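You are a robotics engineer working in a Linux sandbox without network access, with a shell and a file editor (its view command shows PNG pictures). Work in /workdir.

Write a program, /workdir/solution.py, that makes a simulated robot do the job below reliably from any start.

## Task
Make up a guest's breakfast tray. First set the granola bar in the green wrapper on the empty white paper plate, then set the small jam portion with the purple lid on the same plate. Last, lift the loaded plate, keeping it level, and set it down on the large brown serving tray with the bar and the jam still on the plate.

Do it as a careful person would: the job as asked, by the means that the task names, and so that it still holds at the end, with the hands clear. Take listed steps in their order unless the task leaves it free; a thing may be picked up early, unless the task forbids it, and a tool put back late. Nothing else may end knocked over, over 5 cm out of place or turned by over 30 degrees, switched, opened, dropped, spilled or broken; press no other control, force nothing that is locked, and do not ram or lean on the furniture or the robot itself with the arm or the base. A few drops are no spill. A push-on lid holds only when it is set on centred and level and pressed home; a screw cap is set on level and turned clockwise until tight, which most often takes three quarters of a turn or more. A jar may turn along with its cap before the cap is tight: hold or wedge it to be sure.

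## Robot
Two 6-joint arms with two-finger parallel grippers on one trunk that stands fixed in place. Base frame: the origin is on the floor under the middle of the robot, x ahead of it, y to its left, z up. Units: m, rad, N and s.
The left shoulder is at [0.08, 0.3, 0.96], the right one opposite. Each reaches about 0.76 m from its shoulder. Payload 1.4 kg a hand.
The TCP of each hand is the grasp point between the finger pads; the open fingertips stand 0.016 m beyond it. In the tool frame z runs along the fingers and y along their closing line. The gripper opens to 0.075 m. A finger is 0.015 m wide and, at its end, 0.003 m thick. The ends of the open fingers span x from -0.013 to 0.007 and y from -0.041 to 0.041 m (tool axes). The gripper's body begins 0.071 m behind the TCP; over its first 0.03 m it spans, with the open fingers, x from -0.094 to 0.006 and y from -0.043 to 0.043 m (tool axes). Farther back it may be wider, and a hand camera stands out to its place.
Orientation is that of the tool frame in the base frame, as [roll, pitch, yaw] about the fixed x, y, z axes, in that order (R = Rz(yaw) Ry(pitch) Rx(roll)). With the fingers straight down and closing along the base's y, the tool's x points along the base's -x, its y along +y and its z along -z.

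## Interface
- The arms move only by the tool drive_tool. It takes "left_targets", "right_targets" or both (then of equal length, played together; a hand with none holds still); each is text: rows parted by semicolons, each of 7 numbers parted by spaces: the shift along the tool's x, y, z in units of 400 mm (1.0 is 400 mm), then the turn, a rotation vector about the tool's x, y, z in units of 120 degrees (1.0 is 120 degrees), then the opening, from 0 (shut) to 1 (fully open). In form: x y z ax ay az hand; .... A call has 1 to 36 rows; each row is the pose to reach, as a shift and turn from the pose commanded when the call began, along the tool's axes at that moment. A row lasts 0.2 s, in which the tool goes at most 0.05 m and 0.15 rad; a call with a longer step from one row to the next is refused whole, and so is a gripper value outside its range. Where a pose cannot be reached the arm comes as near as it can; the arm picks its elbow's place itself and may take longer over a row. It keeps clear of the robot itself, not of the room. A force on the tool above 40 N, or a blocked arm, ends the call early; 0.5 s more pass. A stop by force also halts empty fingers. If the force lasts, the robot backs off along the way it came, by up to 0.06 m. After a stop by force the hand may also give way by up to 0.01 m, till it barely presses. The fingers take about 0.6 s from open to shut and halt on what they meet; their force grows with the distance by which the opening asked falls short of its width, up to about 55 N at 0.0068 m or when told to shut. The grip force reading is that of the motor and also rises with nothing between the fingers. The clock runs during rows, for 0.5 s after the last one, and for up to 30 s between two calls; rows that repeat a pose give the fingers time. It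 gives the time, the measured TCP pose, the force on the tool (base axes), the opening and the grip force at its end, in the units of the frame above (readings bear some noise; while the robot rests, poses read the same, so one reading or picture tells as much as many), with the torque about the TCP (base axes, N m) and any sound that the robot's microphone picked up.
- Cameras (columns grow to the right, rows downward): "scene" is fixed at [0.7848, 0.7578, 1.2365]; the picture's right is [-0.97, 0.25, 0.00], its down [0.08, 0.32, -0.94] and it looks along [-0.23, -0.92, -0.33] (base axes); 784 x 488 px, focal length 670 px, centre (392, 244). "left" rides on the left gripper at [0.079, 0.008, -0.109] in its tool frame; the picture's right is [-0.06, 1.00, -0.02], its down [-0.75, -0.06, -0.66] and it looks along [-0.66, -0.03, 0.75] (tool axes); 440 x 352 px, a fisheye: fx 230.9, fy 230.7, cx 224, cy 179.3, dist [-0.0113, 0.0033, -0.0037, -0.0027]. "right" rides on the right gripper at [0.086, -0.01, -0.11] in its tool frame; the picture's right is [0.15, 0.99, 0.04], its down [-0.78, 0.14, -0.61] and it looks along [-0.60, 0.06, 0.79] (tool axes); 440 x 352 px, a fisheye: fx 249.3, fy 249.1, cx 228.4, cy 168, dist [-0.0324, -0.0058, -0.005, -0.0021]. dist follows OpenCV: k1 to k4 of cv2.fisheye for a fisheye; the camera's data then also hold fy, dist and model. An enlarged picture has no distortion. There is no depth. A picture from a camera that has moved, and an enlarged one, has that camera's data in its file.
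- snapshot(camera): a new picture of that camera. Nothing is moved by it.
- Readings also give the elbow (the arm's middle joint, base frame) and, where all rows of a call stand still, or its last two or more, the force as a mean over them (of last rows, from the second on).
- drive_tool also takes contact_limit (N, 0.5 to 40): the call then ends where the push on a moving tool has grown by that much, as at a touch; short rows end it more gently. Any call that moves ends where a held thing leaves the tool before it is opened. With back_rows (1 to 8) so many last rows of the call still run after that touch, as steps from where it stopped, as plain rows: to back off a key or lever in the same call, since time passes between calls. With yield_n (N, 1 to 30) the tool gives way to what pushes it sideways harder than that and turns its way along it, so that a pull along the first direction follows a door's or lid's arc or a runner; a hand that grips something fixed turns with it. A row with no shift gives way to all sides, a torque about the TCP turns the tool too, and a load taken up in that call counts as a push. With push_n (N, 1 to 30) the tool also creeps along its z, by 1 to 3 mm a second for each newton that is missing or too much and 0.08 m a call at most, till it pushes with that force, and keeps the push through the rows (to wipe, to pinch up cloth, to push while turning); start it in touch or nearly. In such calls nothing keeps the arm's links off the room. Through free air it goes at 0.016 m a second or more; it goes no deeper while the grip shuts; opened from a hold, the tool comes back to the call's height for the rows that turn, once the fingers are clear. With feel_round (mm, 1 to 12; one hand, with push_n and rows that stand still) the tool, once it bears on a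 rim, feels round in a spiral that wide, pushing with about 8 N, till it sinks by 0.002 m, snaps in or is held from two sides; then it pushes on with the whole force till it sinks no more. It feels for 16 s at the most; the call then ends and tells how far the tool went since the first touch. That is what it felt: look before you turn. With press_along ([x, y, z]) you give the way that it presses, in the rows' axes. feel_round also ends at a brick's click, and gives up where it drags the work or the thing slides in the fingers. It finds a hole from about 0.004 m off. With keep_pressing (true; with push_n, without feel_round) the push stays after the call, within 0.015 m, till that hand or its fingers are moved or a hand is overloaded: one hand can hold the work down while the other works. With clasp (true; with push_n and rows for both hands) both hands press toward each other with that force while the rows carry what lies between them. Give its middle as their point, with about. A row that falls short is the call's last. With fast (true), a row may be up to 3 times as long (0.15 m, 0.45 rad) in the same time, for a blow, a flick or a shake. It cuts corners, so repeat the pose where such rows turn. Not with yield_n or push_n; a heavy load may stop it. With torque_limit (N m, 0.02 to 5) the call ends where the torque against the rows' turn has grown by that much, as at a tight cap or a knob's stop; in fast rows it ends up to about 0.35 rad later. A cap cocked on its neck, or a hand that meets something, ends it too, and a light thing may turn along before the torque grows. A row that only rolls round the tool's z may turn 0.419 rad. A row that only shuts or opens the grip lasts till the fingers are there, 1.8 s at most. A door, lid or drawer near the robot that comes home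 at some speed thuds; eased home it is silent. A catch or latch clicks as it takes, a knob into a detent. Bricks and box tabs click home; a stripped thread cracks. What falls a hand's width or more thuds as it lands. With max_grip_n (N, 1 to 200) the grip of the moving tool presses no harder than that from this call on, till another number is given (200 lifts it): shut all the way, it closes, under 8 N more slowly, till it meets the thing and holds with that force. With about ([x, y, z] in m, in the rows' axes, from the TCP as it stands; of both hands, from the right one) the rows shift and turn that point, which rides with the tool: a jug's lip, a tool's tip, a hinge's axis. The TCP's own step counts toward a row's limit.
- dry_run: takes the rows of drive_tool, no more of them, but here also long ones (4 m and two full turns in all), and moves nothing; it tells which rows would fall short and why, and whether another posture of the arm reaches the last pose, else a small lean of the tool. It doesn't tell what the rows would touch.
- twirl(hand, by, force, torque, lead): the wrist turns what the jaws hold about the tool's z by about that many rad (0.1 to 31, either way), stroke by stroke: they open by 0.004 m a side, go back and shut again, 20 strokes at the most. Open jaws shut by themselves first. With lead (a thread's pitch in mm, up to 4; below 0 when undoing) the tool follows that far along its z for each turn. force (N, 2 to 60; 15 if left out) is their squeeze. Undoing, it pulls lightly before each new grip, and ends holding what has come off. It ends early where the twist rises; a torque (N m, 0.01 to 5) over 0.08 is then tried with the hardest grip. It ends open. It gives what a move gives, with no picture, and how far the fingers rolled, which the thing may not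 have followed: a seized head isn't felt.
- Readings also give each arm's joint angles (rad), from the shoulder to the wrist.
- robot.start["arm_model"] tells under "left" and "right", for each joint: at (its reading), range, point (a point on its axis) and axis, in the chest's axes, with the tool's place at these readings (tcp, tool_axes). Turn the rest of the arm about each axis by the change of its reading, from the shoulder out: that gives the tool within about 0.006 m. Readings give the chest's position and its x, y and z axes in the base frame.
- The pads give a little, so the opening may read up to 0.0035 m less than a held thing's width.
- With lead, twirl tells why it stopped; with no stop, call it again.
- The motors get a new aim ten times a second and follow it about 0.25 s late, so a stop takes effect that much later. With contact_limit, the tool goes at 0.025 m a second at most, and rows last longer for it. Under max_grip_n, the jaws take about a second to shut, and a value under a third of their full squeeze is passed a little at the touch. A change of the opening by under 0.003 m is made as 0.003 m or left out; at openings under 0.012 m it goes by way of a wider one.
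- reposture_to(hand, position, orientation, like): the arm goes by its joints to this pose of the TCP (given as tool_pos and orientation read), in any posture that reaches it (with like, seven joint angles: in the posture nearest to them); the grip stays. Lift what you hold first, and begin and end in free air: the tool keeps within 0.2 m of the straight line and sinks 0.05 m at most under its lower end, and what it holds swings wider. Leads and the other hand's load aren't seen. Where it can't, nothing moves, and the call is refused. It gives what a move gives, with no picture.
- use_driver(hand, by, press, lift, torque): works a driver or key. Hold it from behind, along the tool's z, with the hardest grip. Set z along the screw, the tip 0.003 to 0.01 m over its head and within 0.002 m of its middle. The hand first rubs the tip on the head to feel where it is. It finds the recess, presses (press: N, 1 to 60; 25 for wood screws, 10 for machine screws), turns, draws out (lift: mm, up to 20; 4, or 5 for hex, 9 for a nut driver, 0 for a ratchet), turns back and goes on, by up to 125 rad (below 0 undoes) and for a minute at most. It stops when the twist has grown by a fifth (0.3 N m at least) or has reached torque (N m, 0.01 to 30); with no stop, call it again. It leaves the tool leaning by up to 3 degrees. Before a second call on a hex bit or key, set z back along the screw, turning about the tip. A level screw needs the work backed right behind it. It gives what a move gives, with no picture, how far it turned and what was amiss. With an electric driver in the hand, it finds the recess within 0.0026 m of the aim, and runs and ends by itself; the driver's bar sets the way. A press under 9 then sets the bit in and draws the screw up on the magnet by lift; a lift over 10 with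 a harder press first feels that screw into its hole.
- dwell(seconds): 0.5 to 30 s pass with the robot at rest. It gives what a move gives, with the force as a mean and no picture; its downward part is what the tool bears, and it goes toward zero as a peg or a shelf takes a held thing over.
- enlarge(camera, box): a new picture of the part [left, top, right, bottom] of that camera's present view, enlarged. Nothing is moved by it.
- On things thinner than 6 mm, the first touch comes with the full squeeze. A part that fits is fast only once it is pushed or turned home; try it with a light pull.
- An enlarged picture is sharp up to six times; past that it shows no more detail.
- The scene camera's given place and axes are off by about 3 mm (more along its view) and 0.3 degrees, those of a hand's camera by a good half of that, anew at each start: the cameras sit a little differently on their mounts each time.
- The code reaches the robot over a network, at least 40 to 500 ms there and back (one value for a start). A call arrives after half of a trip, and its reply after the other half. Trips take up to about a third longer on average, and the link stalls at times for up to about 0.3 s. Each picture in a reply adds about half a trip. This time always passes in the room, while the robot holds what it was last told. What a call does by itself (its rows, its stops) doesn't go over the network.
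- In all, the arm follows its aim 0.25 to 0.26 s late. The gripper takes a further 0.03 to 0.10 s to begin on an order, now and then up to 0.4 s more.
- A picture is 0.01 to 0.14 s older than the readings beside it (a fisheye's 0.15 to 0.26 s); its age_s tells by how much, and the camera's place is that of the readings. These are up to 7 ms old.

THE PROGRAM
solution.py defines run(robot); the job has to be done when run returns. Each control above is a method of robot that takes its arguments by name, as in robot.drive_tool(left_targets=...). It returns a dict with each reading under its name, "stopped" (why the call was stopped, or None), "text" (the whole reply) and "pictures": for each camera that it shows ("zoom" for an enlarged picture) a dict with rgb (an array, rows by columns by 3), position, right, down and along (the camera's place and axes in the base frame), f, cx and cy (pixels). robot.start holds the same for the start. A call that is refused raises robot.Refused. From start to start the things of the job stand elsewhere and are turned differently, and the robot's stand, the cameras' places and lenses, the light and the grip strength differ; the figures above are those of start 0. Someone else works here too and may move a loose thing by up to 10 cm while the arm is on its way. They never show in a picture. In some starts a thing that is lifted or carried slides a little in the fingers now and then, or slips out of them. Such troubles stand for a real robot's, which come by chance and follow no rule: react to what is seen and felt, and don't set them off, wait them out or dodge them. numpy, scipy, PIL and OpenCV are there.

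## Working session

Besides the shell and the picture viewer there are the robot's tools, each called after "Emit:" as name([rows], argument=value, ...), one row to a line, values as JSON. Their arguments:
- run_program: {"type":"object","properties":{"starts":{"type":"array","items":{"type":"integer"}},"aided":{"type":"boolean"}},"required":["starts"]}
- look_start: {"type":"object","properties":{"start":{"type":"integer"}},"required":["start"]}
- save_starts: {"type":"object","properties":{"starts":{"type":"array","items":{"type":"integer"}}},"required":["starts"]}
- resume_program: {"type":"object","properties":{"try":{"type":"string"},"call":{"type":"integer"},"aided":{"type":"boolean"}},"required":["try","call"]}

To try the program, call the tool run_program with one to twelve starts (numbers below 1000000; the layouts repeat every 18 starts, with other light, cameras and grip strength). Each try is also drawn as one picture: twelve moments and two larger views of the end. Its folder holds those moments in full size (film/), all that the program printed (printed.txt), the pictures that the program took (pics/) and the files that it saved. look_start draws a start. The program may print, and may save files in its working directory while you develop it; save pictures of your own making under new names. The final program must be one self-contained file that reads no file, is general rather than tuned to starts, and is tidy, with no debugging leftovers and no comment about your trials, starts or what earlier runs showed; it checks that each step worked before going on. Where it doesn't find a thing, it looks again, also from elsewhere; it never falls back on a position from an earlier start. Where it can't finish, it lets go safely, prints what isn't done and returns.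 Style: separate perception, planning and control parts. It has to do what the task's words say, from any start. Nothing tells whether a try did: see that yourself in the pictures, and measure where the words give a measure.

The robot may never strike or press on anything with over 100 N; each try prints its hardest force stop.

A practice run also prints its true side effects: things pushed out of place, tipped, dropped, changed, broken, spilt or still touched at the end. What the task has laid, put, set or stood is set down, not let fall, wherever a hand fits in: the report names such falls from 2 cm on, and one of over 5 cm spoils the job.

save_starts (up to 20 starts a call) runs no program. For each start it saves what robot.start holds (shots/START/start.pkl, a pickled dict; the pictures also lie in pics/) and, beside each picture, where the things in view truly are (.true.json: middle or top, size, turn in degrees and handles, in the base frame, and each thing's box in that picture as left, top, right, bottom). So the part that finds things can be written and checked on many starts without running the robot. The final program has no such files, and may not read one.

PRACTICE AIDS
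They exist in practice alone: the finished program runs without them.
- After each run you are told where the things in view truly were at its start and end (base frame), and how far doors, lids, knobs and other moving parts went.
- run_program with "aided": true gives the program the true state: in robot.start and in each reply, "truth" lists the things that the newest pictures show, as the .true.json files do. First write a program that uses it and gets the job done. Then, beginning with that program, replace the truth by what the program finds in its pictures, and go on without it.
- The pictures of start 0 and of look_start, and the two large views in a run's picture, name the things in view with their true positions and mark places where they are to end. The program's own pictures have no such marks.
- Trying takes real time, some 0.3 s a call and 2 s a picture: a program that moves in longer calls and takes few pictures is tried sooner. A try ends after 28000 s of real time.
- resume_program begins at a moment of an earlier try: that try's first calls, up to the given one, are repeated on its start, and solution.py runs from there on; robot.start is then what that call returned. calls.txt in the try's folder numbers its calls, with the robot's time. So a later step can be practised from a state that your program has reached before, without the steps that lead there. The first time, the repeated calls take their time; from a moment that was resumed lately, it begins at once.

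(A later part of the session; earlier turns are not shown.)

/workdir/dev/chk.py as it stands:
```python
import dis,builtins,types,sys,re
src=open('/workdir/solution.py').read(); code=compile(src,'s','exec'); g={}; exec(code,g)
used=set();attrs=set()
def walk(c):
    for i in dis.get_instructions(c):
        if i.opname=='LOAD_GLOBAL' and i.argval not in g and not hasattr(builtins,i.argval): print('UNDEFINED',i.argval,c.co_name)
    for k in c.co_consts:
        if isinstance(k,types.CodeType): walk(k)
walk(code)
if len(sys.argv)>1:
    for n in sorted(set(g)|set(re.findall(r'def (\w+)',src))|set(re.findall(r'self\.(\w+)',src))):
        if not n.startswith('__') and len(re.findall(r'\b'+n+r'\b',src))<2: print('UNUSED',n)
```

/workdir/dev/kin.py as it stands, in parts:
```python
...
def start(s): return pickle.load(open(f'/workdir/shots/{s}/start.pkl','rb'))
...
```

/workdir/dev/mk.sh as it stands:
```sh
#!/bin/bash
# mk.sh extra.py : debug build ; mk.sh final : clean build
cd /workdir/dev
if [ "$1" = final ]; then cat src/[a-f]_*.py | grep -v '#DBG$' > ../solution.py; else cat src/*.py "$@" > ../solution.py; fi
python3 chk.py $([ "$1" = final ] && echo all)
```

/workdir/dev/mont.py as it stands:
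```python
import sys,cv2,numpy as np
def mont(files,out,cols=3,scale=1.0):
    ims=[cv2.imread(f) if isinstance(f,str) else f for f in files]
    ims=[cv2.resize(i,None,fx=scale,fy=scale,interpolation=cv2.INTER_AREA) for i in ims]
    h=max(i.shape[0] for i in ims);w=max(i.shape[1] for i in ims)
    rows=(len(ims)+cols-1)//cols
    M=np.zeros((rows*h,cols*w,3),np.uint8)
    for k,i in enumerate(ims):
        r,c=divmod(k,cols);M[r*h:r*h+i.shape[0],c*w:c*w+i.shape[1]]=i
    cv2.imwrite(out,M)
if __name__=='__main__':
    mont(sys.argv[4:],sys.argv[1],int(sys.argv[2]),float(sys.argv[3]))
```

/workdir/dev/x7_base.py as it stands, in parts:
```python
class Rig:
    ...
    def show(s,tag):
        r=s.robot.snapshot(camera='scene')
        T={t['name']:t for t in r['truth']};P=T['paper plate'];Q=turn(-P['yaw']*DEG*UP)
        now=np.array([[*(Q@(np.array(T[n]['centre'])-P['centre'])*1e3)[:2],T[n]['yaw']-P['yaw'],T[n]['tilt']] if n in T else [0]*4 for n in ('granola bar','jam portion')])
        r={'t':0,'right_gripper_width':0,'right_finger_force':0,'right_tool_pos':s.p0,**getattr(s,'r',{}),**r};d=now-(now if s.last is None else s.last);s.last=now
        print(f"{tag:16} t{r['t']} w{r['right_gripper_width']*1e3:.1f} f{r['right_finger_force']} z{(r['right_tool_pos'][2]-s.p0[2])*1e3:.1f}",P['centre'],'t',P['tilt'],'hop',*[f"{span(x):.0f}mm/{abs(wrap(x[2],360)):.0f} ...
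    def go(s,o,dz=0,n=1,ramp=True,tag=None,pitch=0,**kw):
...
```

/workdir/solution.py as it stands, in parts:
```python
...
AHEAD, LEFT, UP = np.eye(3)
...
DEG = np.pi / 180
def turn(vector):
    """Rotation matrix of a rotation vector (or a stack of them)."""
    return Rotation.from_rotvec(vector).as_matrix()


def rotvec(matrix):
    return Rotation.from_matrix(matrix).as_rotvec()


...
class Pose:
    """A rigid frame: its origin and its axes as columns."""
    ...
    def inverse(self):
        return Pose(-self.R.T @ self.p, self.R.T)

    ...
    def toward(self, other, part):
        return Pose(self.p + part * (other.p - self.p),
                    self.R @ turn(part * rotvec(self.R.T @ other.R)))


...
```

Emit:
run_program(starts=[212,213,214,215,216,217,218,221,231,1000,54321,777777])

```text
start 212: the program ran to its end; ended at 182 s after 106 calls; force stops 0; side effects: none; picture: runs/055_start212/film.png
truly, at the start (base frame, m): granola bar middle [0.6, 0.286, 0.876], turned -178.0 degrees; paper plate middle [0.583, -0.004, 0.876], turned -106.0 degrees; jam portion middle [0.568, 0.206, 0.874], turned -121.0 degrees; serving tray middle [0.725, -0.353, 0.877], turned -104.0 degrees; upper cutlery drawer middle [0.671, -0.489, 0.658], slid to 0.0 (shut 0.0, open 0.42); crockery cupboard door middle [0.545, 0.243, 0.483], turned to 0.0 degrees (shut 0.0, open 100.0)
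truly, at the end (base frame, m): granola bar middle [0.695, -0.355, 0.889], turned 124.0 degrees; paper plate middle [0.722, -0.344, 0.884], turned -125.0 degrees; jam portion middle [0.74, -0.316, 0.888], turned -153.0 degrees; serving tray middle [0.725, -0.353, 0.877], turned -104.0 degrees; plastic cup middle [0.833, 0.486, 0.915], turned 37.0 degrees
truly, parts that move: upper cutlery drawer slides from 0 (shut) to 420 (open) mm: 0 at the start, 0 to 0 on the way, 0 at the end; crockery cupboard door turns from 0 (shut) to 100 (open) degrees: 0 at the start, 0 to 0 on the way, 0 at the end
Done: the plate stands on the tray with the granola bar and the jam on it.

start 213: the program ran to its end; ended at 193 s after 112 calls; force stops 0; side effects: none; picture: runs/055_start213/film.png
truly, at the start (base frame, m): granola bar middle [0.624, 0.203, 0.878], turned -142.0 degrees; paper plate middle [0.621, 0.02, 0.878], turned 12.0 degrees; jam portion middle [0.724, 0.186, 0.876], turned 83.0 degrees; serving tray middle [0.729, -0.314, 0.879], turned -81.0 degrees; upper cutlery drawer middle [0.666, -0.495, 0.66], slid to 0.0498 (shut 0.0, open 0.42); plastic fork tray middle [0.755, -0.357, 0.636], turned -93.0 degrees
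truly, at the end (base frame, m): granola bar middle [0.695, -0.322, 0.891], turned 104.0 degrees; paper plate middle [0.722, -0.321, 0.886], turned -39.0 degrees; jam portion middle [0.751, -0.313, 0.89], turned -3.0 degrees; serving tray middle [0.729, -0.314, 0.879], turned -81.0 degrees
truly, parts that move: upper cutlery drawer slides from 0 (shut) to 420 (open) mm: 49.8 at the start, 49.8 to 49.8 on the way, 49.8 at the end; crockery cupboard door turns from 0 (shut) to 100 (open) degrees: 0 at the start, 0 to 0 on the way, 0 at the end
Done: the plate stands on the tray with the granola bar and the jam on it.

start 214: the program ran to its end; ended at 157 s after 101 calls; force stops 0; side effects: none; picture: runs/055_start214/film.png
truly, at the start (base frame, m): granola bar middle [0.591, 0.404, 0.881], turned 103.0 degrees; paper plate middle [0.598, 0.04, 0.881], turned -6.0 degrees; jam portion middle [0.688, 0.201, 0.88], turned 95.0 degrees; serving tray middle [0.738, -0.285, 0.882], turned 96.0 degrees
truly, at the end (base frame, m): granola bar middle [0.737, -0.283, 0.894], turned 119.0 degrees; paper plate middle [0.747, -0.285, 0.889], turned -56.0 degrees; jam portion middle [0.785, -0.266, 0.893], turned -3.0 degrees; serving tray middle [0.738, -0.285, 0.882], turned 96.0 degrees; plastic cup middle [0.817, 0.425, 0.92], turned 66.0 degrees
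truly, parts that move: upper cutlery drawer slides from 0 (shut) to 420 (open) mm: 0 at the start, 0 to 0 on the way, 0 at the end
Done: the plate stands on the tray with the granola bar and the jam on it.

start 215: the program ran to its end; ended at 177 s after 108 calls; force stops 0; side effects: none; picture: runs/055_start215/film.png
truly, at the start (base frame, m): granola bar middle [0.581, 0.39, 0.865], turned -42.0 degrees; paper plate middle [0.633, 0.096, 0.865], turned -1.0 degrees; jam portion middle [0.574, 0.288, 0.864], turned 25.0 degrees; serving tray middle [0.755, -0.33, 0.866], turned 178.0 degrees
truly, at the end (base frame, m): granola bar middle [0.766, -0.308, 0.878], turned -30.0 degrees; paper plate middle [0.759, -0.325, 0.873], turned -21.0 degrees; jam portion middle [0.737, -0.355, 0.877], turned 95.0 degrees; serving tray middle [0.755, -0.33, 0.866], turned 178.0 degrees
truly, parts that move: crockery cupboard door turns from 0 (shut) to 100 (open) degrees: 13.5 at the start, 13.5 to 13.5 on the way, 13.5 at the end; upper cutlery drawer slides from 0 (shut) to 420 (open) mm: 0 at the start, 0 to 0 on the way, 0 at the end
Done: the plate stands on the tray with the granola bar and the jam on it.

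start 216: the program ran to its end; ended at 284 s after 128 calls; force stops 0; side effects: top jam tipped; picture: runs/055_start216/film.png
truly, at the start (base frame, m): granola bar middle [0.638, 0.21, 0.872], turned -77.0 degrees; paper plate middle [0.537, 0.028, 0.873], turned -17.0 degrees; jam portion middle [0.503, 0.225, 0.871], turned -74.0 degrees; serving tray middle [0.705, -0.324, 0.873], turned -102.0 degrees; plastic cup middle [0.748, 0.445, 0.911], turned 29.0 degrees; upper cutlery drawer middle [0.679, -0.481, 0.654], slid to 0.0 (shut 0.0, open 0.42); crockery cupboard door middle [0.487, 0.238, 0.48], turned to 0.0 degrees (shut 0.0, open 100.0)
truly, at the end (base frame, m): granola bar middle [0.7, -0.328, 0.886], turned -45.0 degrees; paper plate middle [0.701, -0.302, 0.881], turned -31.0 degrees; jam portion middle [0.738, -0.312, 0.884], turned 43.0 degrees; serving tray middle [0.706, -0.324, 0.873], turned -102.0 degrees; plastic cup middle [0.748, 0.445, 0.911], turned 29.0 degrees
truly, parts that move: upper cutlery drawer slides from 0 (shut) to 420 (open) mm: 0 at the start, 0 to 0 on the way, 0 at the end; crockery cupboard door turns from 0 (shut) to 100 (open) degrees: 0 at the start, 0 to 0 on the way, 0 at the end
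Stopped: cannot find the jam portion.
Not done, or not seen to be: the jam portion on the plate.
Not done, or not seen to be: the plate on the tray.

start 217: the program ran to its end; ended at 164 s after 97 calls; force stops 0; side effects: none; picture: runs/055_start217/film.png
truly, at the start (base frame, m): granola bar middle [0.531, 0.408, 0.871], turned -58.0 degrees; paper plate middle [0.603, 0.091, 0.872], turned 1.0 degrees; jam portion middle [0.61, 0.313, 0.87], turned 151.0 degrees; serving tray middle [0.745, -0.249, 0.872], turned -97.0 degrees
truly, at the end (base frame, m): granola bar middle [0.726, -0.265, 0.885], turned -39.0 degrees; paper plate middle [0.74, -0.242, 0.88], turned -10.0 degrees; jam portion middle [0.765, -0.217, 0.884], turned 44.0 degrees; serving tray middle [0.745, -0.249, 0.872], turned -97.0 degrees
truly, parts that move: crockery cupboard door turns from 0 (shut) to 100 (open) degrees: 0 at the start, 0 to 0 on the way, 0 at the end; upper cutlery drawer slides from 0 (shut) to 420 (open) mm: 0 at the start, 0 to 0 on the way, 0 at the end
Done: the plate stands on the tray with the granola bar and the jam on it.

start 218: the program ran to its end; ended at 176 s after 103 calls; force stops 0; side effects: none; picture: runs/055_start218/film.png
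truly, at the start (base frame, m): granola bar middle [0.642, 0.194, 0.868], turned 125.0 degrees; paper plate middle [0.635, -0.051, 0.869], turned 11.0 degrees; jam portion middle [0.672, 0.099, 0.867], turned -32.0 degrees; serving tray middle [0.739, -0.441, 0.869], turned -92.0 degrees
truly, at the end (base frame, m): granola bar middle [0.729, -0.426, 0.882], turned 97.0 degrees; paper plate middle [0.739, -0.435, 0.877], turned -42.0 degrees; jam portion middle [0.78, -0.405, 0.881], turned -113.0 degrees; serving tray middle [0.739, -0.441, 0.869], turned -92.0 degrees
truly, parts that move: crockery cupboard door turns from 0 (shut) to 100 (open) degrees: 0 at the start, 0 to 0 on the way, 0 at the end; upper cutlery drawer slides from 0 (shut) to 420 (open) mm: 0 at the start, 0 to 0 on the way, 0 at the end
Done: the plate stands on the tray with the granola bar and the jam on it.

start 221: the program ran to its end; ended at 212 s after 122 calls; force stops 0; side effects: none; picture: runs/055_start221/film.png
truly, at the start (base frame, m): granola bar middle [0.661, 0.325, 0.866], turned 39.0 degrees; paper plate middle [0.596, -0.014, 0.866], turned -13.0 degrees; jam portion middle [0.75, 0.145, 0.865], turned 117.0 degrees; serving tray middle [0.635, -0.419, 0.867], turned 12.0 degrees
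truly, at the end (base frame, m): granola bar middle [0.641, -0.397, 0.879], turned -44.0 degrees; paper plate middle [0.623, -0.42, 0.874], turned -28.0 degrees; jam portion middle [0.606, -0.439, 0.879], turned 61.0 degrees; serving tray middle [0.635, -0.419, 0.867], turned 12.0 degrees; plastic cup middle [0.882, 0.336, 0.902], turned 52.0 degrees
truly, parts that move: crockery cupboard door turns from 0 (shut) to 100 (open) degrees: 16.6 at the start, 16.6 to 16.6 on the way, 16.6 at the end; upper cutlery drawer slides from 0 (shut) to 420 (open) mm: 0 at the start, 0 to 0 on the way, 0 at the end
Done: the plate stands on the tray with the granola bar and the jam on it.

start 231: the program ran to its end; ended at 189 s after 106 calls; force stops 0; side effects: none; picture: runs/055_start231/film.png
truly, at the start (base frame, m): granola bar middle [0.624, 0.203, 0.878], turned -142.0 degrees; paper plate middle [0.621, 0.02, 0.878], turned 12.0 degrees; jam portion middle [0.724, 0.186, 0.876], turned 83.0 degrees; serving tray middle [0.729, -0.314, 0.879], turned -81.0 degrees; upper cutlery drawer middle [0.666, -0.495, 0.66], slid to 0.0498 (shut 0.0, open 0.42); plastic fork tray middle [0.755, -0.357, 0.636], turned -93.0 degrees
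truly, at the end (base frame, m): granola bar middle [0.699, -0.33, 0.891], turned 107.0 degrees; paper plate middle [0.723, -0.321, 0.886], turned -38.0 degrees; jam portion middle [0.753, -0.313, 0.89], turned -2.0 degrees; serving tray middle [0.728, -0.314, 0.879], turned -81.0 degrees
truly, parts that move: upper cutlery drawer slides from 0 (shut) to 420 (open) mm: 49.8 at the start, 49.8 to 49.8 on the way, 49.8 at the end; crockery cupboard door turns from 0 (shut) to 100 (open) degrees: 0 at the start, 0 to 0 on the way, 0 at the end
Done: the plate stands on the tray with the granola bar and the jam on it.

start 1000: the program ran to its end; ended at 169 s after 102 calls; force stops 0; side effects: none; picture: runs/055_start1000/film.png
truly, at the start (base frame, m): granola bar middle [0.523, 0.32, 0.869], turned 95.0 degrees; paper plate middle [0.532, 0.009, 0.87], turned 1.0 degrees; jam portion middle [0.524, 0.189, 0.868], turned -114.0 degrees; serving tray middle [0.692, -0.327, 0.87], turned 78.0 degrees; upper cutlery drawer middle [0.671, -0.501, 0.652], slid to 0.0 (shut 0.0, open 0.42)
truly, at the end (base frame, m): granola bar middle [0.665, -0.335, 0.883], turned 88.0 degrees; paper plate middle [0.691, -0.338, 0.878], turned -70.0 degrees; jam portion middle [0.721, -0.335, 0.882], turned 160.0 degrees; serving tray middle [0.692, -0.327, 0.87], turned 78.0 degrees; plastic cup middle [0.762, 0.443, 0.906], turned 40.0 degrees
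truly, parts that move: upper cutlery drawer slides from 0 (shut) to 420 (open) mm: 0 at the start, 0 to 0 on the way, 0 at the end; crockery cupboard door turns from 0 (shut) to 100 (open) degrees: 0 at the start, 0 to 0 on the way, 0 at the end
Done: the plate stands on the tray with the granola bar and the jam on it.

start 54321: the program ran to its end; ended at 157 s after 105 calls; force stops 0; side effects: none; picture: runs/055_start54321/film.png
truly, at the start (base frame, m): granola bar middle [0.624, 0.203, 0.878], turned -142.0 degrees; paper plate middle [0.621, 0.02, 0.878], turned 12.0 degrees; jam portion middle [0.724, 0.186, 0.876], turned 83.0 degrees; serving tray middle [0.729, -0.314, 0.879], turned -81.0 degrees; upper cutlery drawer middle [0.666, -0.495, 0.66], slid to 0.0498 (shut 0.0, open 0.42); plastic fork tray middle [0.755, -0.357, 0.636], turned -93.0 degrees
truly, at the end (base frame, m): granola bar middle [0.695, -0.32, 0.891], turned 105.0 degrees; paper plate middle [0.72, -0.315, 0.886], turned -38.0 degrees; jam portion middle [0.752, -0.31, 0.89], turned -4.0 degrees; serving tray middle [0.729, -0.314, 0.879], turned -81.0 degrees
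truly, parts that move: upper cutlery drawer slides from 0 (shut) to 420 (open) mm: 49.8 at the start, 49.8 to 49.8 on the way, 49.8 at the end; crockery cupboard door turns from 0 (shut) to 100 (open) degrees: 0 at the start, 0 to 0 on the way, 0 at the end
Done: the plate stands on the tray with the granola bar and the jam on it.

start 777777: the program ran to its end; ended at 162 s after 106 calls; force stops 0; side effects: none; picture: runs/055_start777777/film.png
truly, at the start (base frame, m): granola bar middle [0.624, 0.203, 0.878], turned -142.0 degrees; paper plate middle [0.621, 0.02, 0.878], turned 12.0 degrees; jam portion middle [0.724, 0.186, 0.876], turned 83.0 degrees; serving tray middle [0.729, -0.314, 0.879], turned -81.0 degrees; upper cutlery drawer middle [0.666, -0.495, 0.66], slid to 0.0498 (shut 0.0, open 0.42); plastic fork tray middle [0.755, -0.357, 0.636], turned -93.0 degrees
truly, at the end (base frame, m): granola bar middle [0.693, -0.327, 0.891], turned 104.0 degrees; paper plate middle [0.72, -0.318, 0.886], turned -38.0 degrees; jam portion middle [0.75, -0.324, 0.89], turned -10.0 degrees; serving tray middle [0.729, -0.314, 0.879], turned -81.0 degrees
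truly, parts that move: upper cutlery drawer slides from 0 (shut) to 420 (open) mm: 49.8 at the start, 49.8 to 49.8 on the way, 49.8 at the end; crockery cupboard door turns from 0 (shut) to 100 (open) degrees: 0 at the start, 0 to 0 on the way, 0 at the end
Done: the plate stands on the tray with the granola bar and the jam on it.
```

View /workdir/runs/055_start216/film.png

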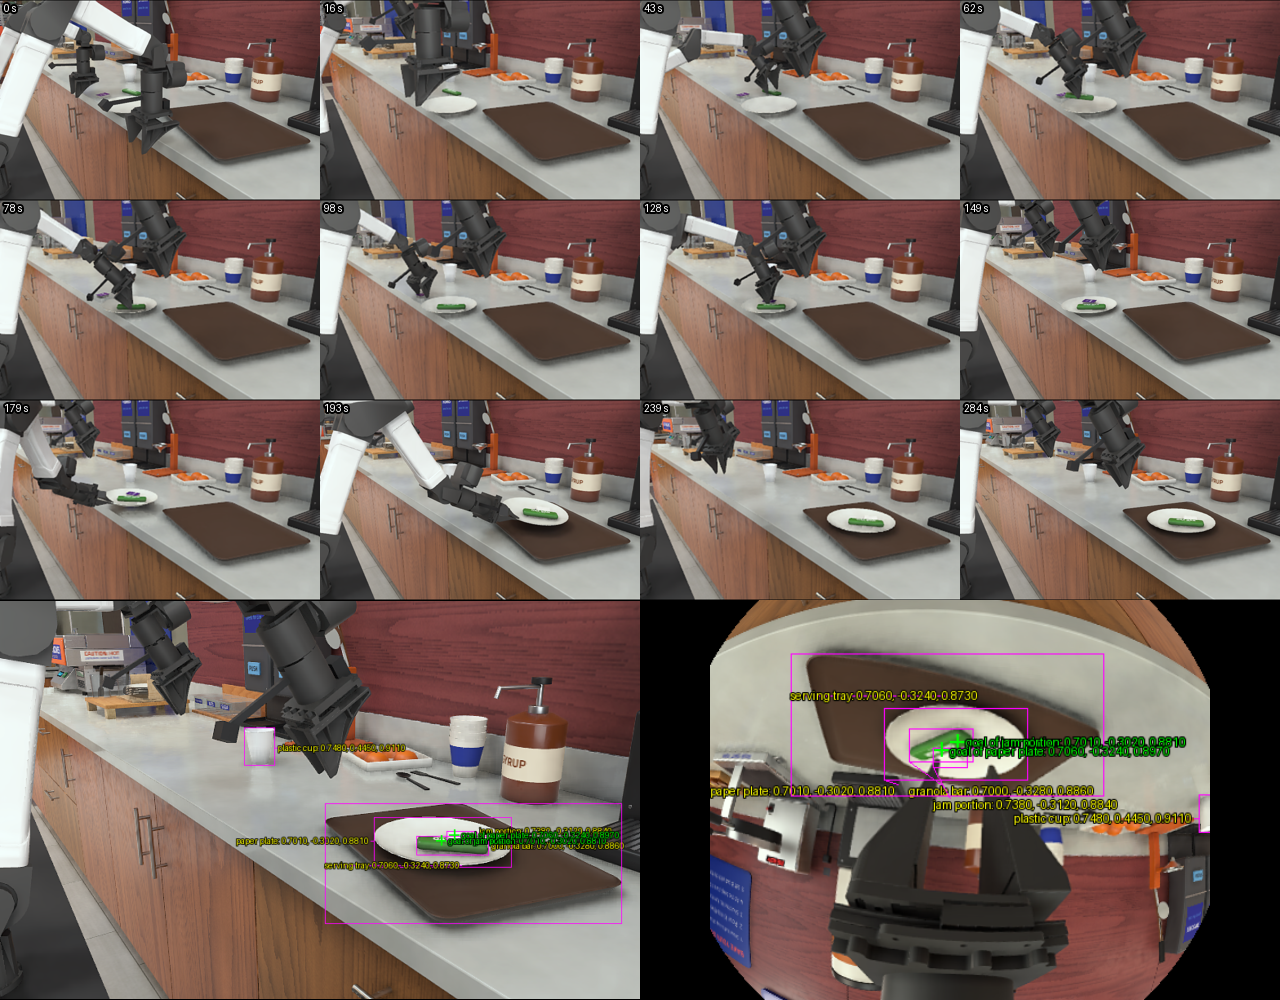

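```bash
cd /workdir/runs/055_start216 && ls pics | grep png | tr '\n' ' '; sed -n 60,128p calls.txt | tr '\n' ';'
```

```text
000_left.png 000_right.png 000_scene.png 001_scene.png 008_right.png 011_right.png 015_left.png 017_left.png 021_left.png 036_left.png 052_left.png 055_left.png 058_left.png 074_left.png 092_left.png 093_left.png 097_right.png 098_scene.png 101_right.png 103_right.png 115_right.png 116_scene.png 119_right.png 120_scene.png 134_right.png 135_right.png 138_right.png 140_right.png 142_right.png 145_right.png 149_left.png 151_left.png 153_left.png 156_left.png 158_left.png 60 120.5 s drive_tool;61 121.8 s drive_tool;62 123.0 s drive_tool;63 124.3 s drive_tool;64 125.5 s drive_tool;65 126.7 s drive_tool;66 127.9 s drive_tool;67 129.2 s drive_tool;68 130.5 s drive_tool;69 132.1 s drive_tool;70 134.1 s drive_tool;71 136.3 s drive_tool;72 136.9 s snapshot;73 138.3 s snapshot;74 144.5 s drive_tool;75 146.3 s drive_tool;76 146.9 s snapshot;77 149.1 s snapshot;78 158.6 s drive_tool;79 159.1 s snapshot;80 161.8 s drive_tool;81 162.4 s snapshot;82 164.8 s drive_tool;83 166.1 s drive_tool;84 167.8 s drive_tool;85 169.1 s drive_tool;86 170.6 s drive_tool;87 172.3 s drive_tool;88 174.0 s drive_tool;89 176.2 s drive_tool;90 178.7 s drive_tool;91 179.1 s snapshot;92 180.7 s snapshot;93 190.6 s drive_tool;94 191.2 s snapshot;95 192.7 s snapshot;96 200.3 s drive_tool;97 201.8 s drive_tool;98 203.2 s drive_tool;99 204.4 s drive_tool;100 205.7 s drive_tool;101 206.9 s drive_tool;102 208.5 s drive_tool;103 211.1 s drive_tool;104 213.3 s drive_tool;105 215.2 s drive_tool;106 220.2 s drive_tool;107 220.7 s snapshot;108 222.9 s snapshot;109 226.8 s drive_tool;110 227.3 s snapshot;111 232.1 s drive_tool;112 232.7 s snapshot;113 238.3 s drive_tool;114 238.9 s snapshot;115 245.5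 s drive_tool;116 246.0 s snapshot;117 250.5 s drive_tool;118 253.8 s drive_tool;119 254.3 s snapshot;120 259.3 s drive_tool;121 260.0 s snapshot;122 266.3 s drive_tool;123 266.8 s snapshot;124 271.9 s drive_tool;125 272.5 s snapshot;126 277.7 s drive_tool;127 278.2 s snapshot;128 283.4 s drive_tool;
```

```bash
cd /workdir/dev && cat > x8.py <<'EOF'


def run(robot):
    s=robot.start
    print({k:v for k,v in s.items() if k.startswith('right_') or k in('t','stopped','sound')}); print(s['text'][-900:])
    r=Rig(robot);r.o=0
    r.go(0,0,2,ramp=False,tag='wait')
EOF
./mk.sh x7_base.py x8.py && python3 -c "import sys; sys.path.insert(0,'..'); import solution"; python3 mont.py /tmp/m.png 3 1 ../runs/055_start216/pics/{103_right,115_right,119_right}.png
```

```text
(no output)
```

Emit:
resume_program(try="055_start216", call=93, aided=true)

```text
start 216: the program ran to its end; ended at 194 s after 3 calls; force stops 0; side effects: top jam tipped; bench plate is still touched; picture: runs/056_start216/film.png
truly, at the start (base frame, m): granola bar middle [0.638, 0.21, 0.872], turned -77.0 degrees; paper plate middle [0.537, 0.028, 0.873], turned -17.0 degrees; jam portion middle [0.503, 0.225, 0.871], turned -74.0 degrees; serving tray middle [0.705, -0.324, 0.873], turned -102.0 degrees; plastic cup middle [0.748, 0.445, 0.911], turned 29.0 degrees; upper cutlery drawer middle [0.679, -0.481, 0.654], slid to 0.0 (shut 0.0, open 0.42); crockery cupboard door middle [0.487, 0.238, 0.48], turned to 0.0 degrees (shut 0.0, open 100.0)
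truly, at the end (base frame, m): granola bar middle [0.69, -0.31, 0.912], turned -37.0 degrees; paper plate middle [0.688, -0.284, 0.91], turned -23.0 degrees; jam portion middle [0.726, -0.289, 0.911], turned 50.0 degrees; serving tray middle [0.705, -0.324, 0.873], turned -102.0 degrees; upper cutlery drawer middle [0.679, -0.481, 0.654], slid to 0.0 (shut 0.0, open 0.42); plastic cup middle [0.748, 0.445, 0.911], turned 29.0 degrees
truly, parts that move: upper cutlery drawer slides from 0 (shut) to 420 (open) mm: 0 at the start, 0 to 0 on the way, 0 at the end; crockery cupboard door turns from 0 (shut) to 100 (open) degrees: 0 at the start, 0 to 0 on the way, 0 at the end
{'stopped': None, 't': 190.6, 'right_tool_pos': [0.5851, -0.3095, 0.9261], 'right_orientation': [-2.009, -0.045, -1.562], 'right_force': [-4.9, -0.3, 0.1], 'right_wrist_torque': [-0.02, 0.02, -0.08], 'right_gripper_width': 0.0024, 'right_finger_force': 8.6, 'right_joint angles': [0.096, 0.419, 0.0, 2.161, -0.569, 1.669, -1.574], 'right_elbow': [0.1868, -0.2881, 1.201]}
t: 190.6
left_tool_pos: [0.4763, 0.3007, 1.0577]
left_orientation: [-3.105, 0.625, -3.124]
left_force: [-3.4, -0.4, -1.0]
left_wrist_torque: [0.06, -0.01, -0.02]
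left_gripper_width: 0.0254
left_finger_force: 0.2
left_joint angles: [-0.016, 0.175, 0.0, 1.403, 0.937, 1.534, 0.0]
left_elbow: [0.126, 0.301, 1.2201]
right_tool_pos: [0.5851, -0.3095, 0.9261]
right_orientation: [-2.009, -0.045, -1.562]
right_force: [-4.9, -0.3, 0.1]
right_wrist_torque: [-0.02, 0.02, -0.08]
right_gripper_width: 0.0024
right_finger_force: 8.6
right_joint angles: [0.096, 0.419, 0.0, 2.161, -0.569, 1.669, -1.574]
right_elbow: [0.1868, -0.2881, 1.201]
right joints allow a turn about the tool's z of: [3.665, -0.349]
chest position: [0.0001, -0.0, 0.9601]
chest axes: [[1.0, 0.0, 0.0], [0.0, 1.0, 0.0], [0.0, 0.0, 1.0]]
begin            t0 w0.0 f0 z0.0 [0.688, -0.284, 0.91] t 8 hop 0mm/0d 0mm/0d [  7. 172.]
wait             t192.8 w2.4 f8.9 z0.0 [0.688, -0.284, 0.91] t 8 hop 0mm/0d 0mm/0d [  7. 172.]
```

Emit:
resume_program(try="055_start216", call=90, aided=true)

```text
start 216: the program ran to its end; ended at 182 s after 3 calls; force stops 0; side effects: bench plate is still touched; picture: runs/057_start216/film.png
truly, at the start (base frame, m): granola bar middle [0.638, 0.21, 0.872], turned -77.0 degrees; paper plate middle [0.537, 0.028, 0.873], turned -17.0 degrees; jam portion middle [0.503, 0.225, 0.871], turned -74.0 degrees; serving tray middle [0.705, -0.324, 0.873], turned -102.0 degrees; plastic cup middle [0.748, 0.445, 0.911], turned 29.0 degrees; upper cutlery drawer middle [0.679, -0.481, 0.654], slid to 0.0 (shut 0.0, open 0.42); crockery cupboard door middle [0.487, 0.238, 0.48], turned to 0.0 degrees (shut 0.0, open 100.0)
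truly, at the end (base frame, m): granola bar middle [0.532, -0.005, 0.91], turned -33.0 degrees; paper plate middle [0.537, 0.021, 0.906], turned -18.0 degrees; jam portion middle [0.561, 0.041, 0.909], turned -147.0 degrees; serving tray middle [0.705, -0.324, 0.873], turned -102.0 degrees; plastic cup middle [0.748, 0.445, 0.911], turned 29.0 degrees
truly, parts that move: upper cutlery drawer slides from 0 (shut) to 420 (open) mm: 0 at the start, 0 to 0 on the way, 0 at the end; crockery cupboard door turns from 0 (shut) to 100 (open) degrees: 0 at the start, 0 to 0 on the way, 0 at the end
{'stopped': None, 't': 178.7, 'right_tool_pos': [0.437, -0.0087, 0.9233], 'right_orientation': [-2.03, -0.014, -1.22], 'right_force': [-0.3, -1.2, -4.7], 'right_wrist_torque': [0.06, 0.04, -0.04], 'right_gripper_width': 0.0022, 'right_finger_force': 7.7, 'right_joint angles': [0.906, 0.356, 0.0, 2.215, -0.471, 2.068, -1.314], 'right_elbow': [0.1288, -0.2121, 1.207]}
t: 178.7
left_tool_pos: [0.4763, 0.3007, 1.0577]
left_orientation: [-3.105, 0.625, -3.124]
left_force: [-3.4, -0.4, -1.0]
left_wrist_torque: [0.06, -0.01, -0.02]
left_gripper_width: 0.0254
left_finger_force: 0.2
left_joint angles: [-0.016, 0.175, 0.0, 1.403, 0.937, 1.534, 0.0]
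left_elbow: [0.126, 0.301, 1.2201]
right_tool_pos: [0.437, -0.0087, 0.9233]
right_orientation: [-2.03, -0.014, -1.22]
right_force: [-0.3, -1.2, -4.7]
right_wrist_torque: [0.06, 0.04, -0.04]
right_gripper_width: 0.0022
right_finger_force: 7.7
right_joint angles: [0.906, 0.356, 0.0, 2.215, -0.471, 2.068, -1.314]
right_elbow: [0.1288, -0.2121, 1.207]
right joints allow a turn about the tool's z of: [3.491, -0.698]
chest position: [0.0001, -0.0, 0.9601]
chest axes: [[1.0, 0.0, 0.0], [0.0, 1.0, 0.0], [0.0, 0.0, 1.0]]
begin            t0 w0.0 f0 z0.0 [0.537, 0.021, 0.906] t 3 hop 0mm/0d 0mm/0d [3. 3.]
wait             t180.9 w2.2 f8.1 z-0.2 [0.537, 0.021, 0.906] t 3 hop 0mm/0d 0mm/0d [3. 3.]
```

View /tmp/m.png

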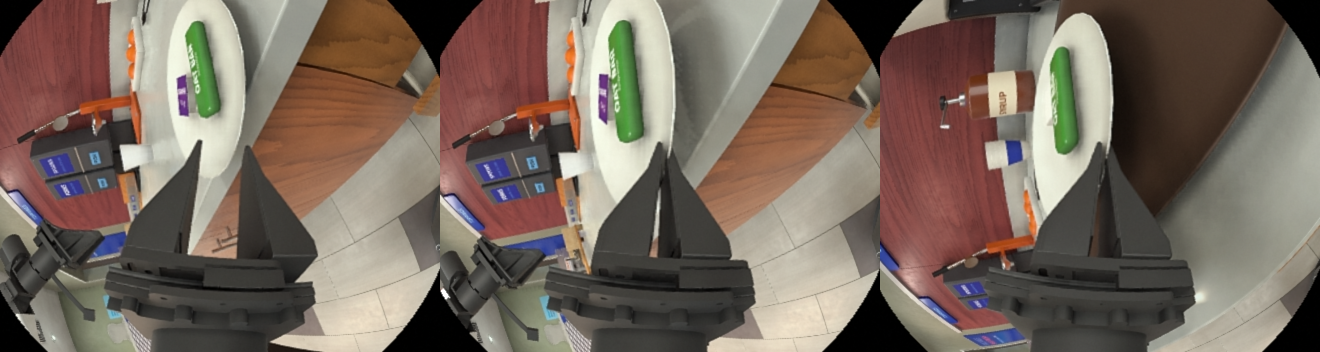

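```bash
cd /workdir/dev && cmp final_v1.py ../runs/055_start216/solution.py && echo "final_v1 = the tried program"; cat > x8.py <<'EOF'


def run(robot):
    r=Rig(robot);r.o=0
    now=Pose(np.zeros(3),r.R);goal=Pose(np.array([.148,-.301,0]),turn(-19.6*DEG*UP)@r.R)
    last=now
    for u in np.linspace(0,1,16)[1:]:
        nxt=now.toward(goal,u)
        rows=[last.inverse()@last.toward(nxt,v) for v in (.5,1)];last=nxt
        r.r=robot.drive_tool(right_targets='; '.join(' '.join(f'{x:.6f}' for x in [*s.p/.4,*rotvec(s.R)/(120*DEG),0]) for s in rows));r.show(f'carry {u:.2f}')
EOF
./mk.sh x7_base.py x8.py && python3 -c "import sys; sys.path.insert(0,'..'); import solution" && echo built
```

```text
final_v1 = the tried program
built
```

Emit:
resume_program(try="055_start216", call=90, aided=true)

```text
start 216: the program ran to its end; ended at 215 s after 31 calls; force stops 0; side effects: bench plate is still touched; picture: runs/058_start216/film.png
truly, at the start (base frame, m): granola bar middle [0.638, 0.21, 0.872], turned -77.0 degrees; paper plate middle [0.537, 0.028, 0.873], turned -17.0 degrees; jam portion middle [0.503, 0.225, 0.871], turned -74.0 degrees; serving tray middle [0.705, -0.324, 0.873], turned -102.0 degrees; plastic cup middle [0.748, 0.445, 0.911], turned 29.0 degrees; upper cutlery drawer middle [0.679, -0.481, 0.654], slid to 0.0 (shut 0.0, open 0.42); crockery cupboard door middle [0.487, 0.238, 0.48], turned to 0.0 degrees (shut 0.0, open 100.0)
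truly, at the end (base frame, m): granola bar middle [0.676, -0.316, 0.905], turned -43.0 degrees; paper plate middle [0.684, -0.294, 0.901], turned -30.0 degrees; jam portion middle [0.714, -0.278, 0.901], turned -158.0 degrees; serving tray middle [0.705, -0.324, 0.873], turned -102.0 degrees; upper cutlery drawer middle [0.679, -0.481, 0.654], slid to 0.0 (shut 0.0, open 0.42); plastic cup middle [0.748, 0.445, 0.911], turned 29.0 degrees
truly, parts that move: upper cutlery drawer slides from 0 (shut) to 420 (open) mm: 0 at the start, 0 to 0 on the way, 0 at the end; crockery cupboard door turns from 0 (shut) to 100 (open) degrees: 0 at the start, 0 to 0 on the way, 0 at the end
begin            t0 w0.0 f0 z0.0 [0.537, 0.021, 0.906] t 3 hop 0mm/0d 0mm/0d [3. 3.]
carry 0.07       t180.9 w2.2 f8.1 z4.7 [0.546, 0.004, 0.912] t 3 hop 0mm/0d 1mm/0d [3. 3.]
carry 0.13       t183.6 w4.8 f3.6 z4.9 [0.553, -0.015, 0.89] t 14 hop 1mm/1d 1mm/1d [14. 14.]
carry 0.20       t185.8 w4.5 f2.6 z5.7 [0.563, -0.03, 0.895] t 11 hop 1mm/0d 1mm/0d [11. 11.]
carry 0.27       t188.5 w4.0 f3.1 z5.2 [0.573, -0.049, 0.9] t 9 hop 2mm/2d 3mm/1d [9. 9.]
carry 0.33       t191.2 w3.7 f5.0 z5.0 [0.584, -0.072, 0.901] t 9 hop 0mm/0d 1mm/0d [9. 9.]
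carry 0.40       t193.5 w3.7 f3.8 z5.0 [0.595, -0.094, 0.901] t 8 hop 1mm/0d 1mm/1d [8. 8.]
carry 0.47       t195.7 w3.7 f4.1 z4.8 [0.605, -0.116, 0.901] t 9 hop 1mm/0d 1mm/0d [9. 9.]
carry 0.53       t197.9 w3.7 f4.6 z4.5 [0.615, -0.139, 0.9] t 9 hop 1mm/0d 1mm/0d [9. 9.]
carry 0.60       t200.0 w3.8 f4.8 z3.8 [0.622, -0.161, 0.898] t 10 hop 1mm/1d 2mm/0d [10. 10.]
carry 0.67       t202.4 w3.8 f4.7 z5.7 [0.631, -0.183, 0.9] t 10 hop 0mm/1d 1mm/1d [10. 10.]
carry 0.73       t204.5 w3.8 f5.0 z7.1 [0.642, -0.205, 0.902] t 10 hop 1mm/0d 1mm/1d [10. 10.]
carry 0.80       t207.0 w3.8 f4.5 z7.3 [0.653, -0.227, 0.902] t 10 hop 1mm/1d 1mm/0d [10. 10.]
carry 0.87       t209.3 w3.8 f5.3 z6.9 [0.664, -0.249, 0.902] t 10 hop 0mm/1d 1mm/1d [10. 10.]
carry 0.93       t211.5 w3.8 f5.4 z7.0 [0.674, -0.272, 0.902] t 11 hop 0mm/0d 1mm/1d [11. 11.]
carry 1.00       t213.6 w3.8 f5.2 z6.8 [0.684, -0.294, 0.901] t 11 hop 1mm/1d 1mm/0d [11. 11.]
```

```bash
cd /workdir/dev && cat > x8.py <<'EOF'


def run(robot):
    which=0 if 'pictures' not in robot.start or len(robot.start['pictures'])!=1 else 1 if 'right' in robot.start['pictures'] else 2
    robot.start.update({k:v for k,v in robot.dwell(seconds=.5).items() if k.startswith('right_')})
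    r=Rig(robot);r.o=0
    def leg(d,yaw,n,tag):
        now=Pose(np.zeros(3),r.R);goal=Pose(np.array(d),turn(yaw*DEG*UP)@r.R);c=np.arange(1,n+1)/n
        rows=[now.inverse()@now.toward(goal,v) for v in c*c*(3-2*c)];r.R=goal.R
        r.r=robot.drive_tool(right_targets='; '.join(' '.join(f'{x:.6f}' for x in [*s.p/.4,*rotvec(s.R)/(120*DEG),0]) for s in rows));r.show(tag)
    print('variant',which)
    if which==0: leg([.148,-.301,0],-19.6,19,'as run')
    if which==1: leg([.148,-.301,0],-19.6,36,'slow')
    if which==2: leg([.15,.03,0],0,9,'away')
    r.go(0,0,2,ramp=False,tag='wait')
EOF
./mk.sh x7_base.py x8.py && python3 -c "import sys; sys.path.insert(0,'..'); import solution" && echo built
```

```text
built
```

Emit:
resume_program(try="055_start216", call=90, aided=true)

```text
start 216: the program ran to its end; ended at 190 s after 6 calls; force stops 0; side effects: bench plate is still touched; picture: runs/059_start216/film.png
truly, at the start (base frame, m): granola bar middle [0.638, 0.21, 0.872], turned -77.0 degrees; paper plate middle [0.537, 0.028, 0.873], turned -17.0 degrees; jam portion middle [0.503, 0.225, 0.871], turned -74.0 degrees; serving tray middle [0.705, -0.324, 0.873], turned -102.0 degrees; plastic cup middle [0.748, 0.445, 0.911], turned 29.0 degrees; upper cutlery drawer middle [0.679, -0.481, 0.654], slid to 0.0 (shut 0.0, open 0.42); crockery cupboard door middle [0.487, 0.238, 0.48], turned to 0.0 degrees (shut 0.0, open 100.0)
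truly, at the end (base frame, m): granola bar middle [0.687, -0.288, 0.901], turned -25.0 degrees; paper plate middle [0.683, -0.26, 0.901], turned -14.0 degrees; jam portion middle [0.734, -0.254, 0.894], turned -146.0 degrees; serving tray middle [0.705, -0.324, 0.873], turned -102.0 degrees; upper cutlery drawer middle [0.679, -0.481, 0.654], slid to 0.0 (shut 0.0, open 0.42); plastic cup middle [0.748, 0.445, 0.911], turned 29.0 degrees
truly, parts that move: upper cutlery drawer slides from 0 (shut) to 420 (open) mm: 0 at the start, 0 to 0 on the way, 0 at the end; crockery cupboard door turns from 0 (shut) to 100 (open) degrees: 0 at the start, 0 to 0 on the way, 0 at the end
begin            t0 w0.0 f0 z0.0 [0.537, 0.021, 0.906] t 3 hop 0mm/0d 0mm/0d [3. 3.]
variant 0
as run           t186.3 w2.1 f9.7 z8.4 [0.683, -0.26, 0.9] t 16 hop 7mm/4d 32mm/3d [15. 16.]
wait             t188.5 w2.1 f9.9 z8.4 [0.683, -0.26, 0.901] t 16 hop 0mm/0d 1mm/0d [16. 16.]
```

Emit:
resume_program(try="055_start216", call=91, aided=true)

```text
start 216: the program ran to its end; ended at 193 s after 6 calls; force stops 0; side effects: bench plate is still touched; picture: runs/060_start216/film.png
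truly, at the start (base frame, m): granola bar middle [0.638, 0.21, 0.872], turned -77.0 degrees; paper plate middle [0.537, 0.028, 0.873], turned -17.0 degrees; jam portion middle [0.503, 0.225, 0.871], turned -74.0 degrees; serving tray middle [0.705, -0.324, 0.873], turned -102.0 degrees; plastic cup middle [0.748, 0.445, 0.911], turned 29.0 degrees; upper cutlery drawer middle [0.679, -0.481, 0.654], slid to 0.0 (shut 0.0, open 0.42); crockery cupboard door middle [0.487, 0.238, 0.48], turned to 0.0 degrees (shut 0.0, open 100.0)
truly, at the end (base frame, m): granola bar middle [0.679, -0.305, 0.901], turned -36.0 degrees; paper plate middle [0.683, -0.283, 0.898], turned -26.0 degrees; jam portion middle [0.714, -0.265, 0.898], turned -153.0 degrees; serving tray middle [0.705, -0.324, 0.873], turned -102.0 degrees; upper cutlery drawer middle [0.679, -0.481, 0.654], slid to 0.0 (shut 0.0, open 0.42); plastic cup middle [0.748, 0.445, 0.911], turned 29.0 degrees
truly, parts that move: upper cutlery drawer slides from 0 (shut) to 420 (open) mm: 0 at the start, 0 to 0 on the way, 0 at the end; crockery cupboard door turns from 0 (shut) to 100 (open) degrees: 0 at the start, 0 to 0 on the way, 0 at the end
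begin            t0 w0.0 f0 z0.0 [0.537, 0.021, 0.906] t 3 hop 0mm/0d 0mm/0d [3. 3.]
variant 1
slow             t190.0 w3.7 f5.0 z7.5 [0.683, -0.283, 0.898] t 14 hop 5mm/5d 5mm/2d [14. 14.]
wait             t192.1 w3.7 f5.2 z7.4 [0.683, -0.283, 0.898] t 14 hop 0mm/0d 0mm/0d [14. 14.]
```

Emit:
resume_program(try="055_start216", call=92, aided=true)

```text
start 216: the program ran to its end; ended at 189 s after 6 calls; force stops 0; side effects: bench plate is still touched; picture: runs/061_start216/film.png
truly, at the start (base frame, m): granola bar middle [0.638, 0.21, 0.872], turned -77.0 degrees; paper plate middle [0.537, 0.028, 0.873], turned -17.0 degrees; jam portion middle [0.503, 0.225, 0.871], turned -74.0 degrees; serving tray middle [0.705, -0.324, 0.873], turned -102.0 degrees; plastic cup middle [0.748, 0.445, 0.911], turned 29.0 degrees; upper cutlery drawer middle [0.679, -0.481, 0.654], slid to 0.0 (shut 0.0, open 0.42); crockery cupboard door middle [0.487, 0.238, 0.48], turned to 0.0 degrees (shut 0.0, open 100.0)
truly, at the end (base frame, m): granola bar middle [0.684, 0.05, 0.9], turned -24.0 degrees; paper plate middle [0.678, 0.072, 0.896], turned -10.0 degrees; jam portion middle [0.725, 0.101, 0.882], turned -142.0 degrees; serving tray middle [0.705, -0.324, 0.873], turned -102.0 degrees; plastic cup middle [0.748, 0.445, 0.911], turned 29.0 degrees; plastic spoon middle [0.964, 0.06, 0.867], turned 75.0 degrees
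truly, parts that move: upper cutlery drawer slides from 0 (shut) to 420 (open) mm: 0 at the start, 0 to 0 on the way, 0 at the end; crockery cupboard door turns from 0 (shut) to 100 (open) degrees: 0 at the start, 0 to 0 on the way, 0 at the end
begin            t0 w0.0 f0 z0.0 [0.538, 0.027, 0.899] t 5 hop 0mm/0d 0mm/0d [5. 5.]
variant 2
away             t186.1 w3.8 f2.8 z21.7 [0.678, 0.072, 0.896] t 19 hop 8mm/0d 26mm/4d [19. 19.]
wait             t188.4 w3.8 f3.0 z21.8 [0.678, 0.072, 0.896] t 19 hop 0mm/0d 0mm/0d [19. 19.]
```

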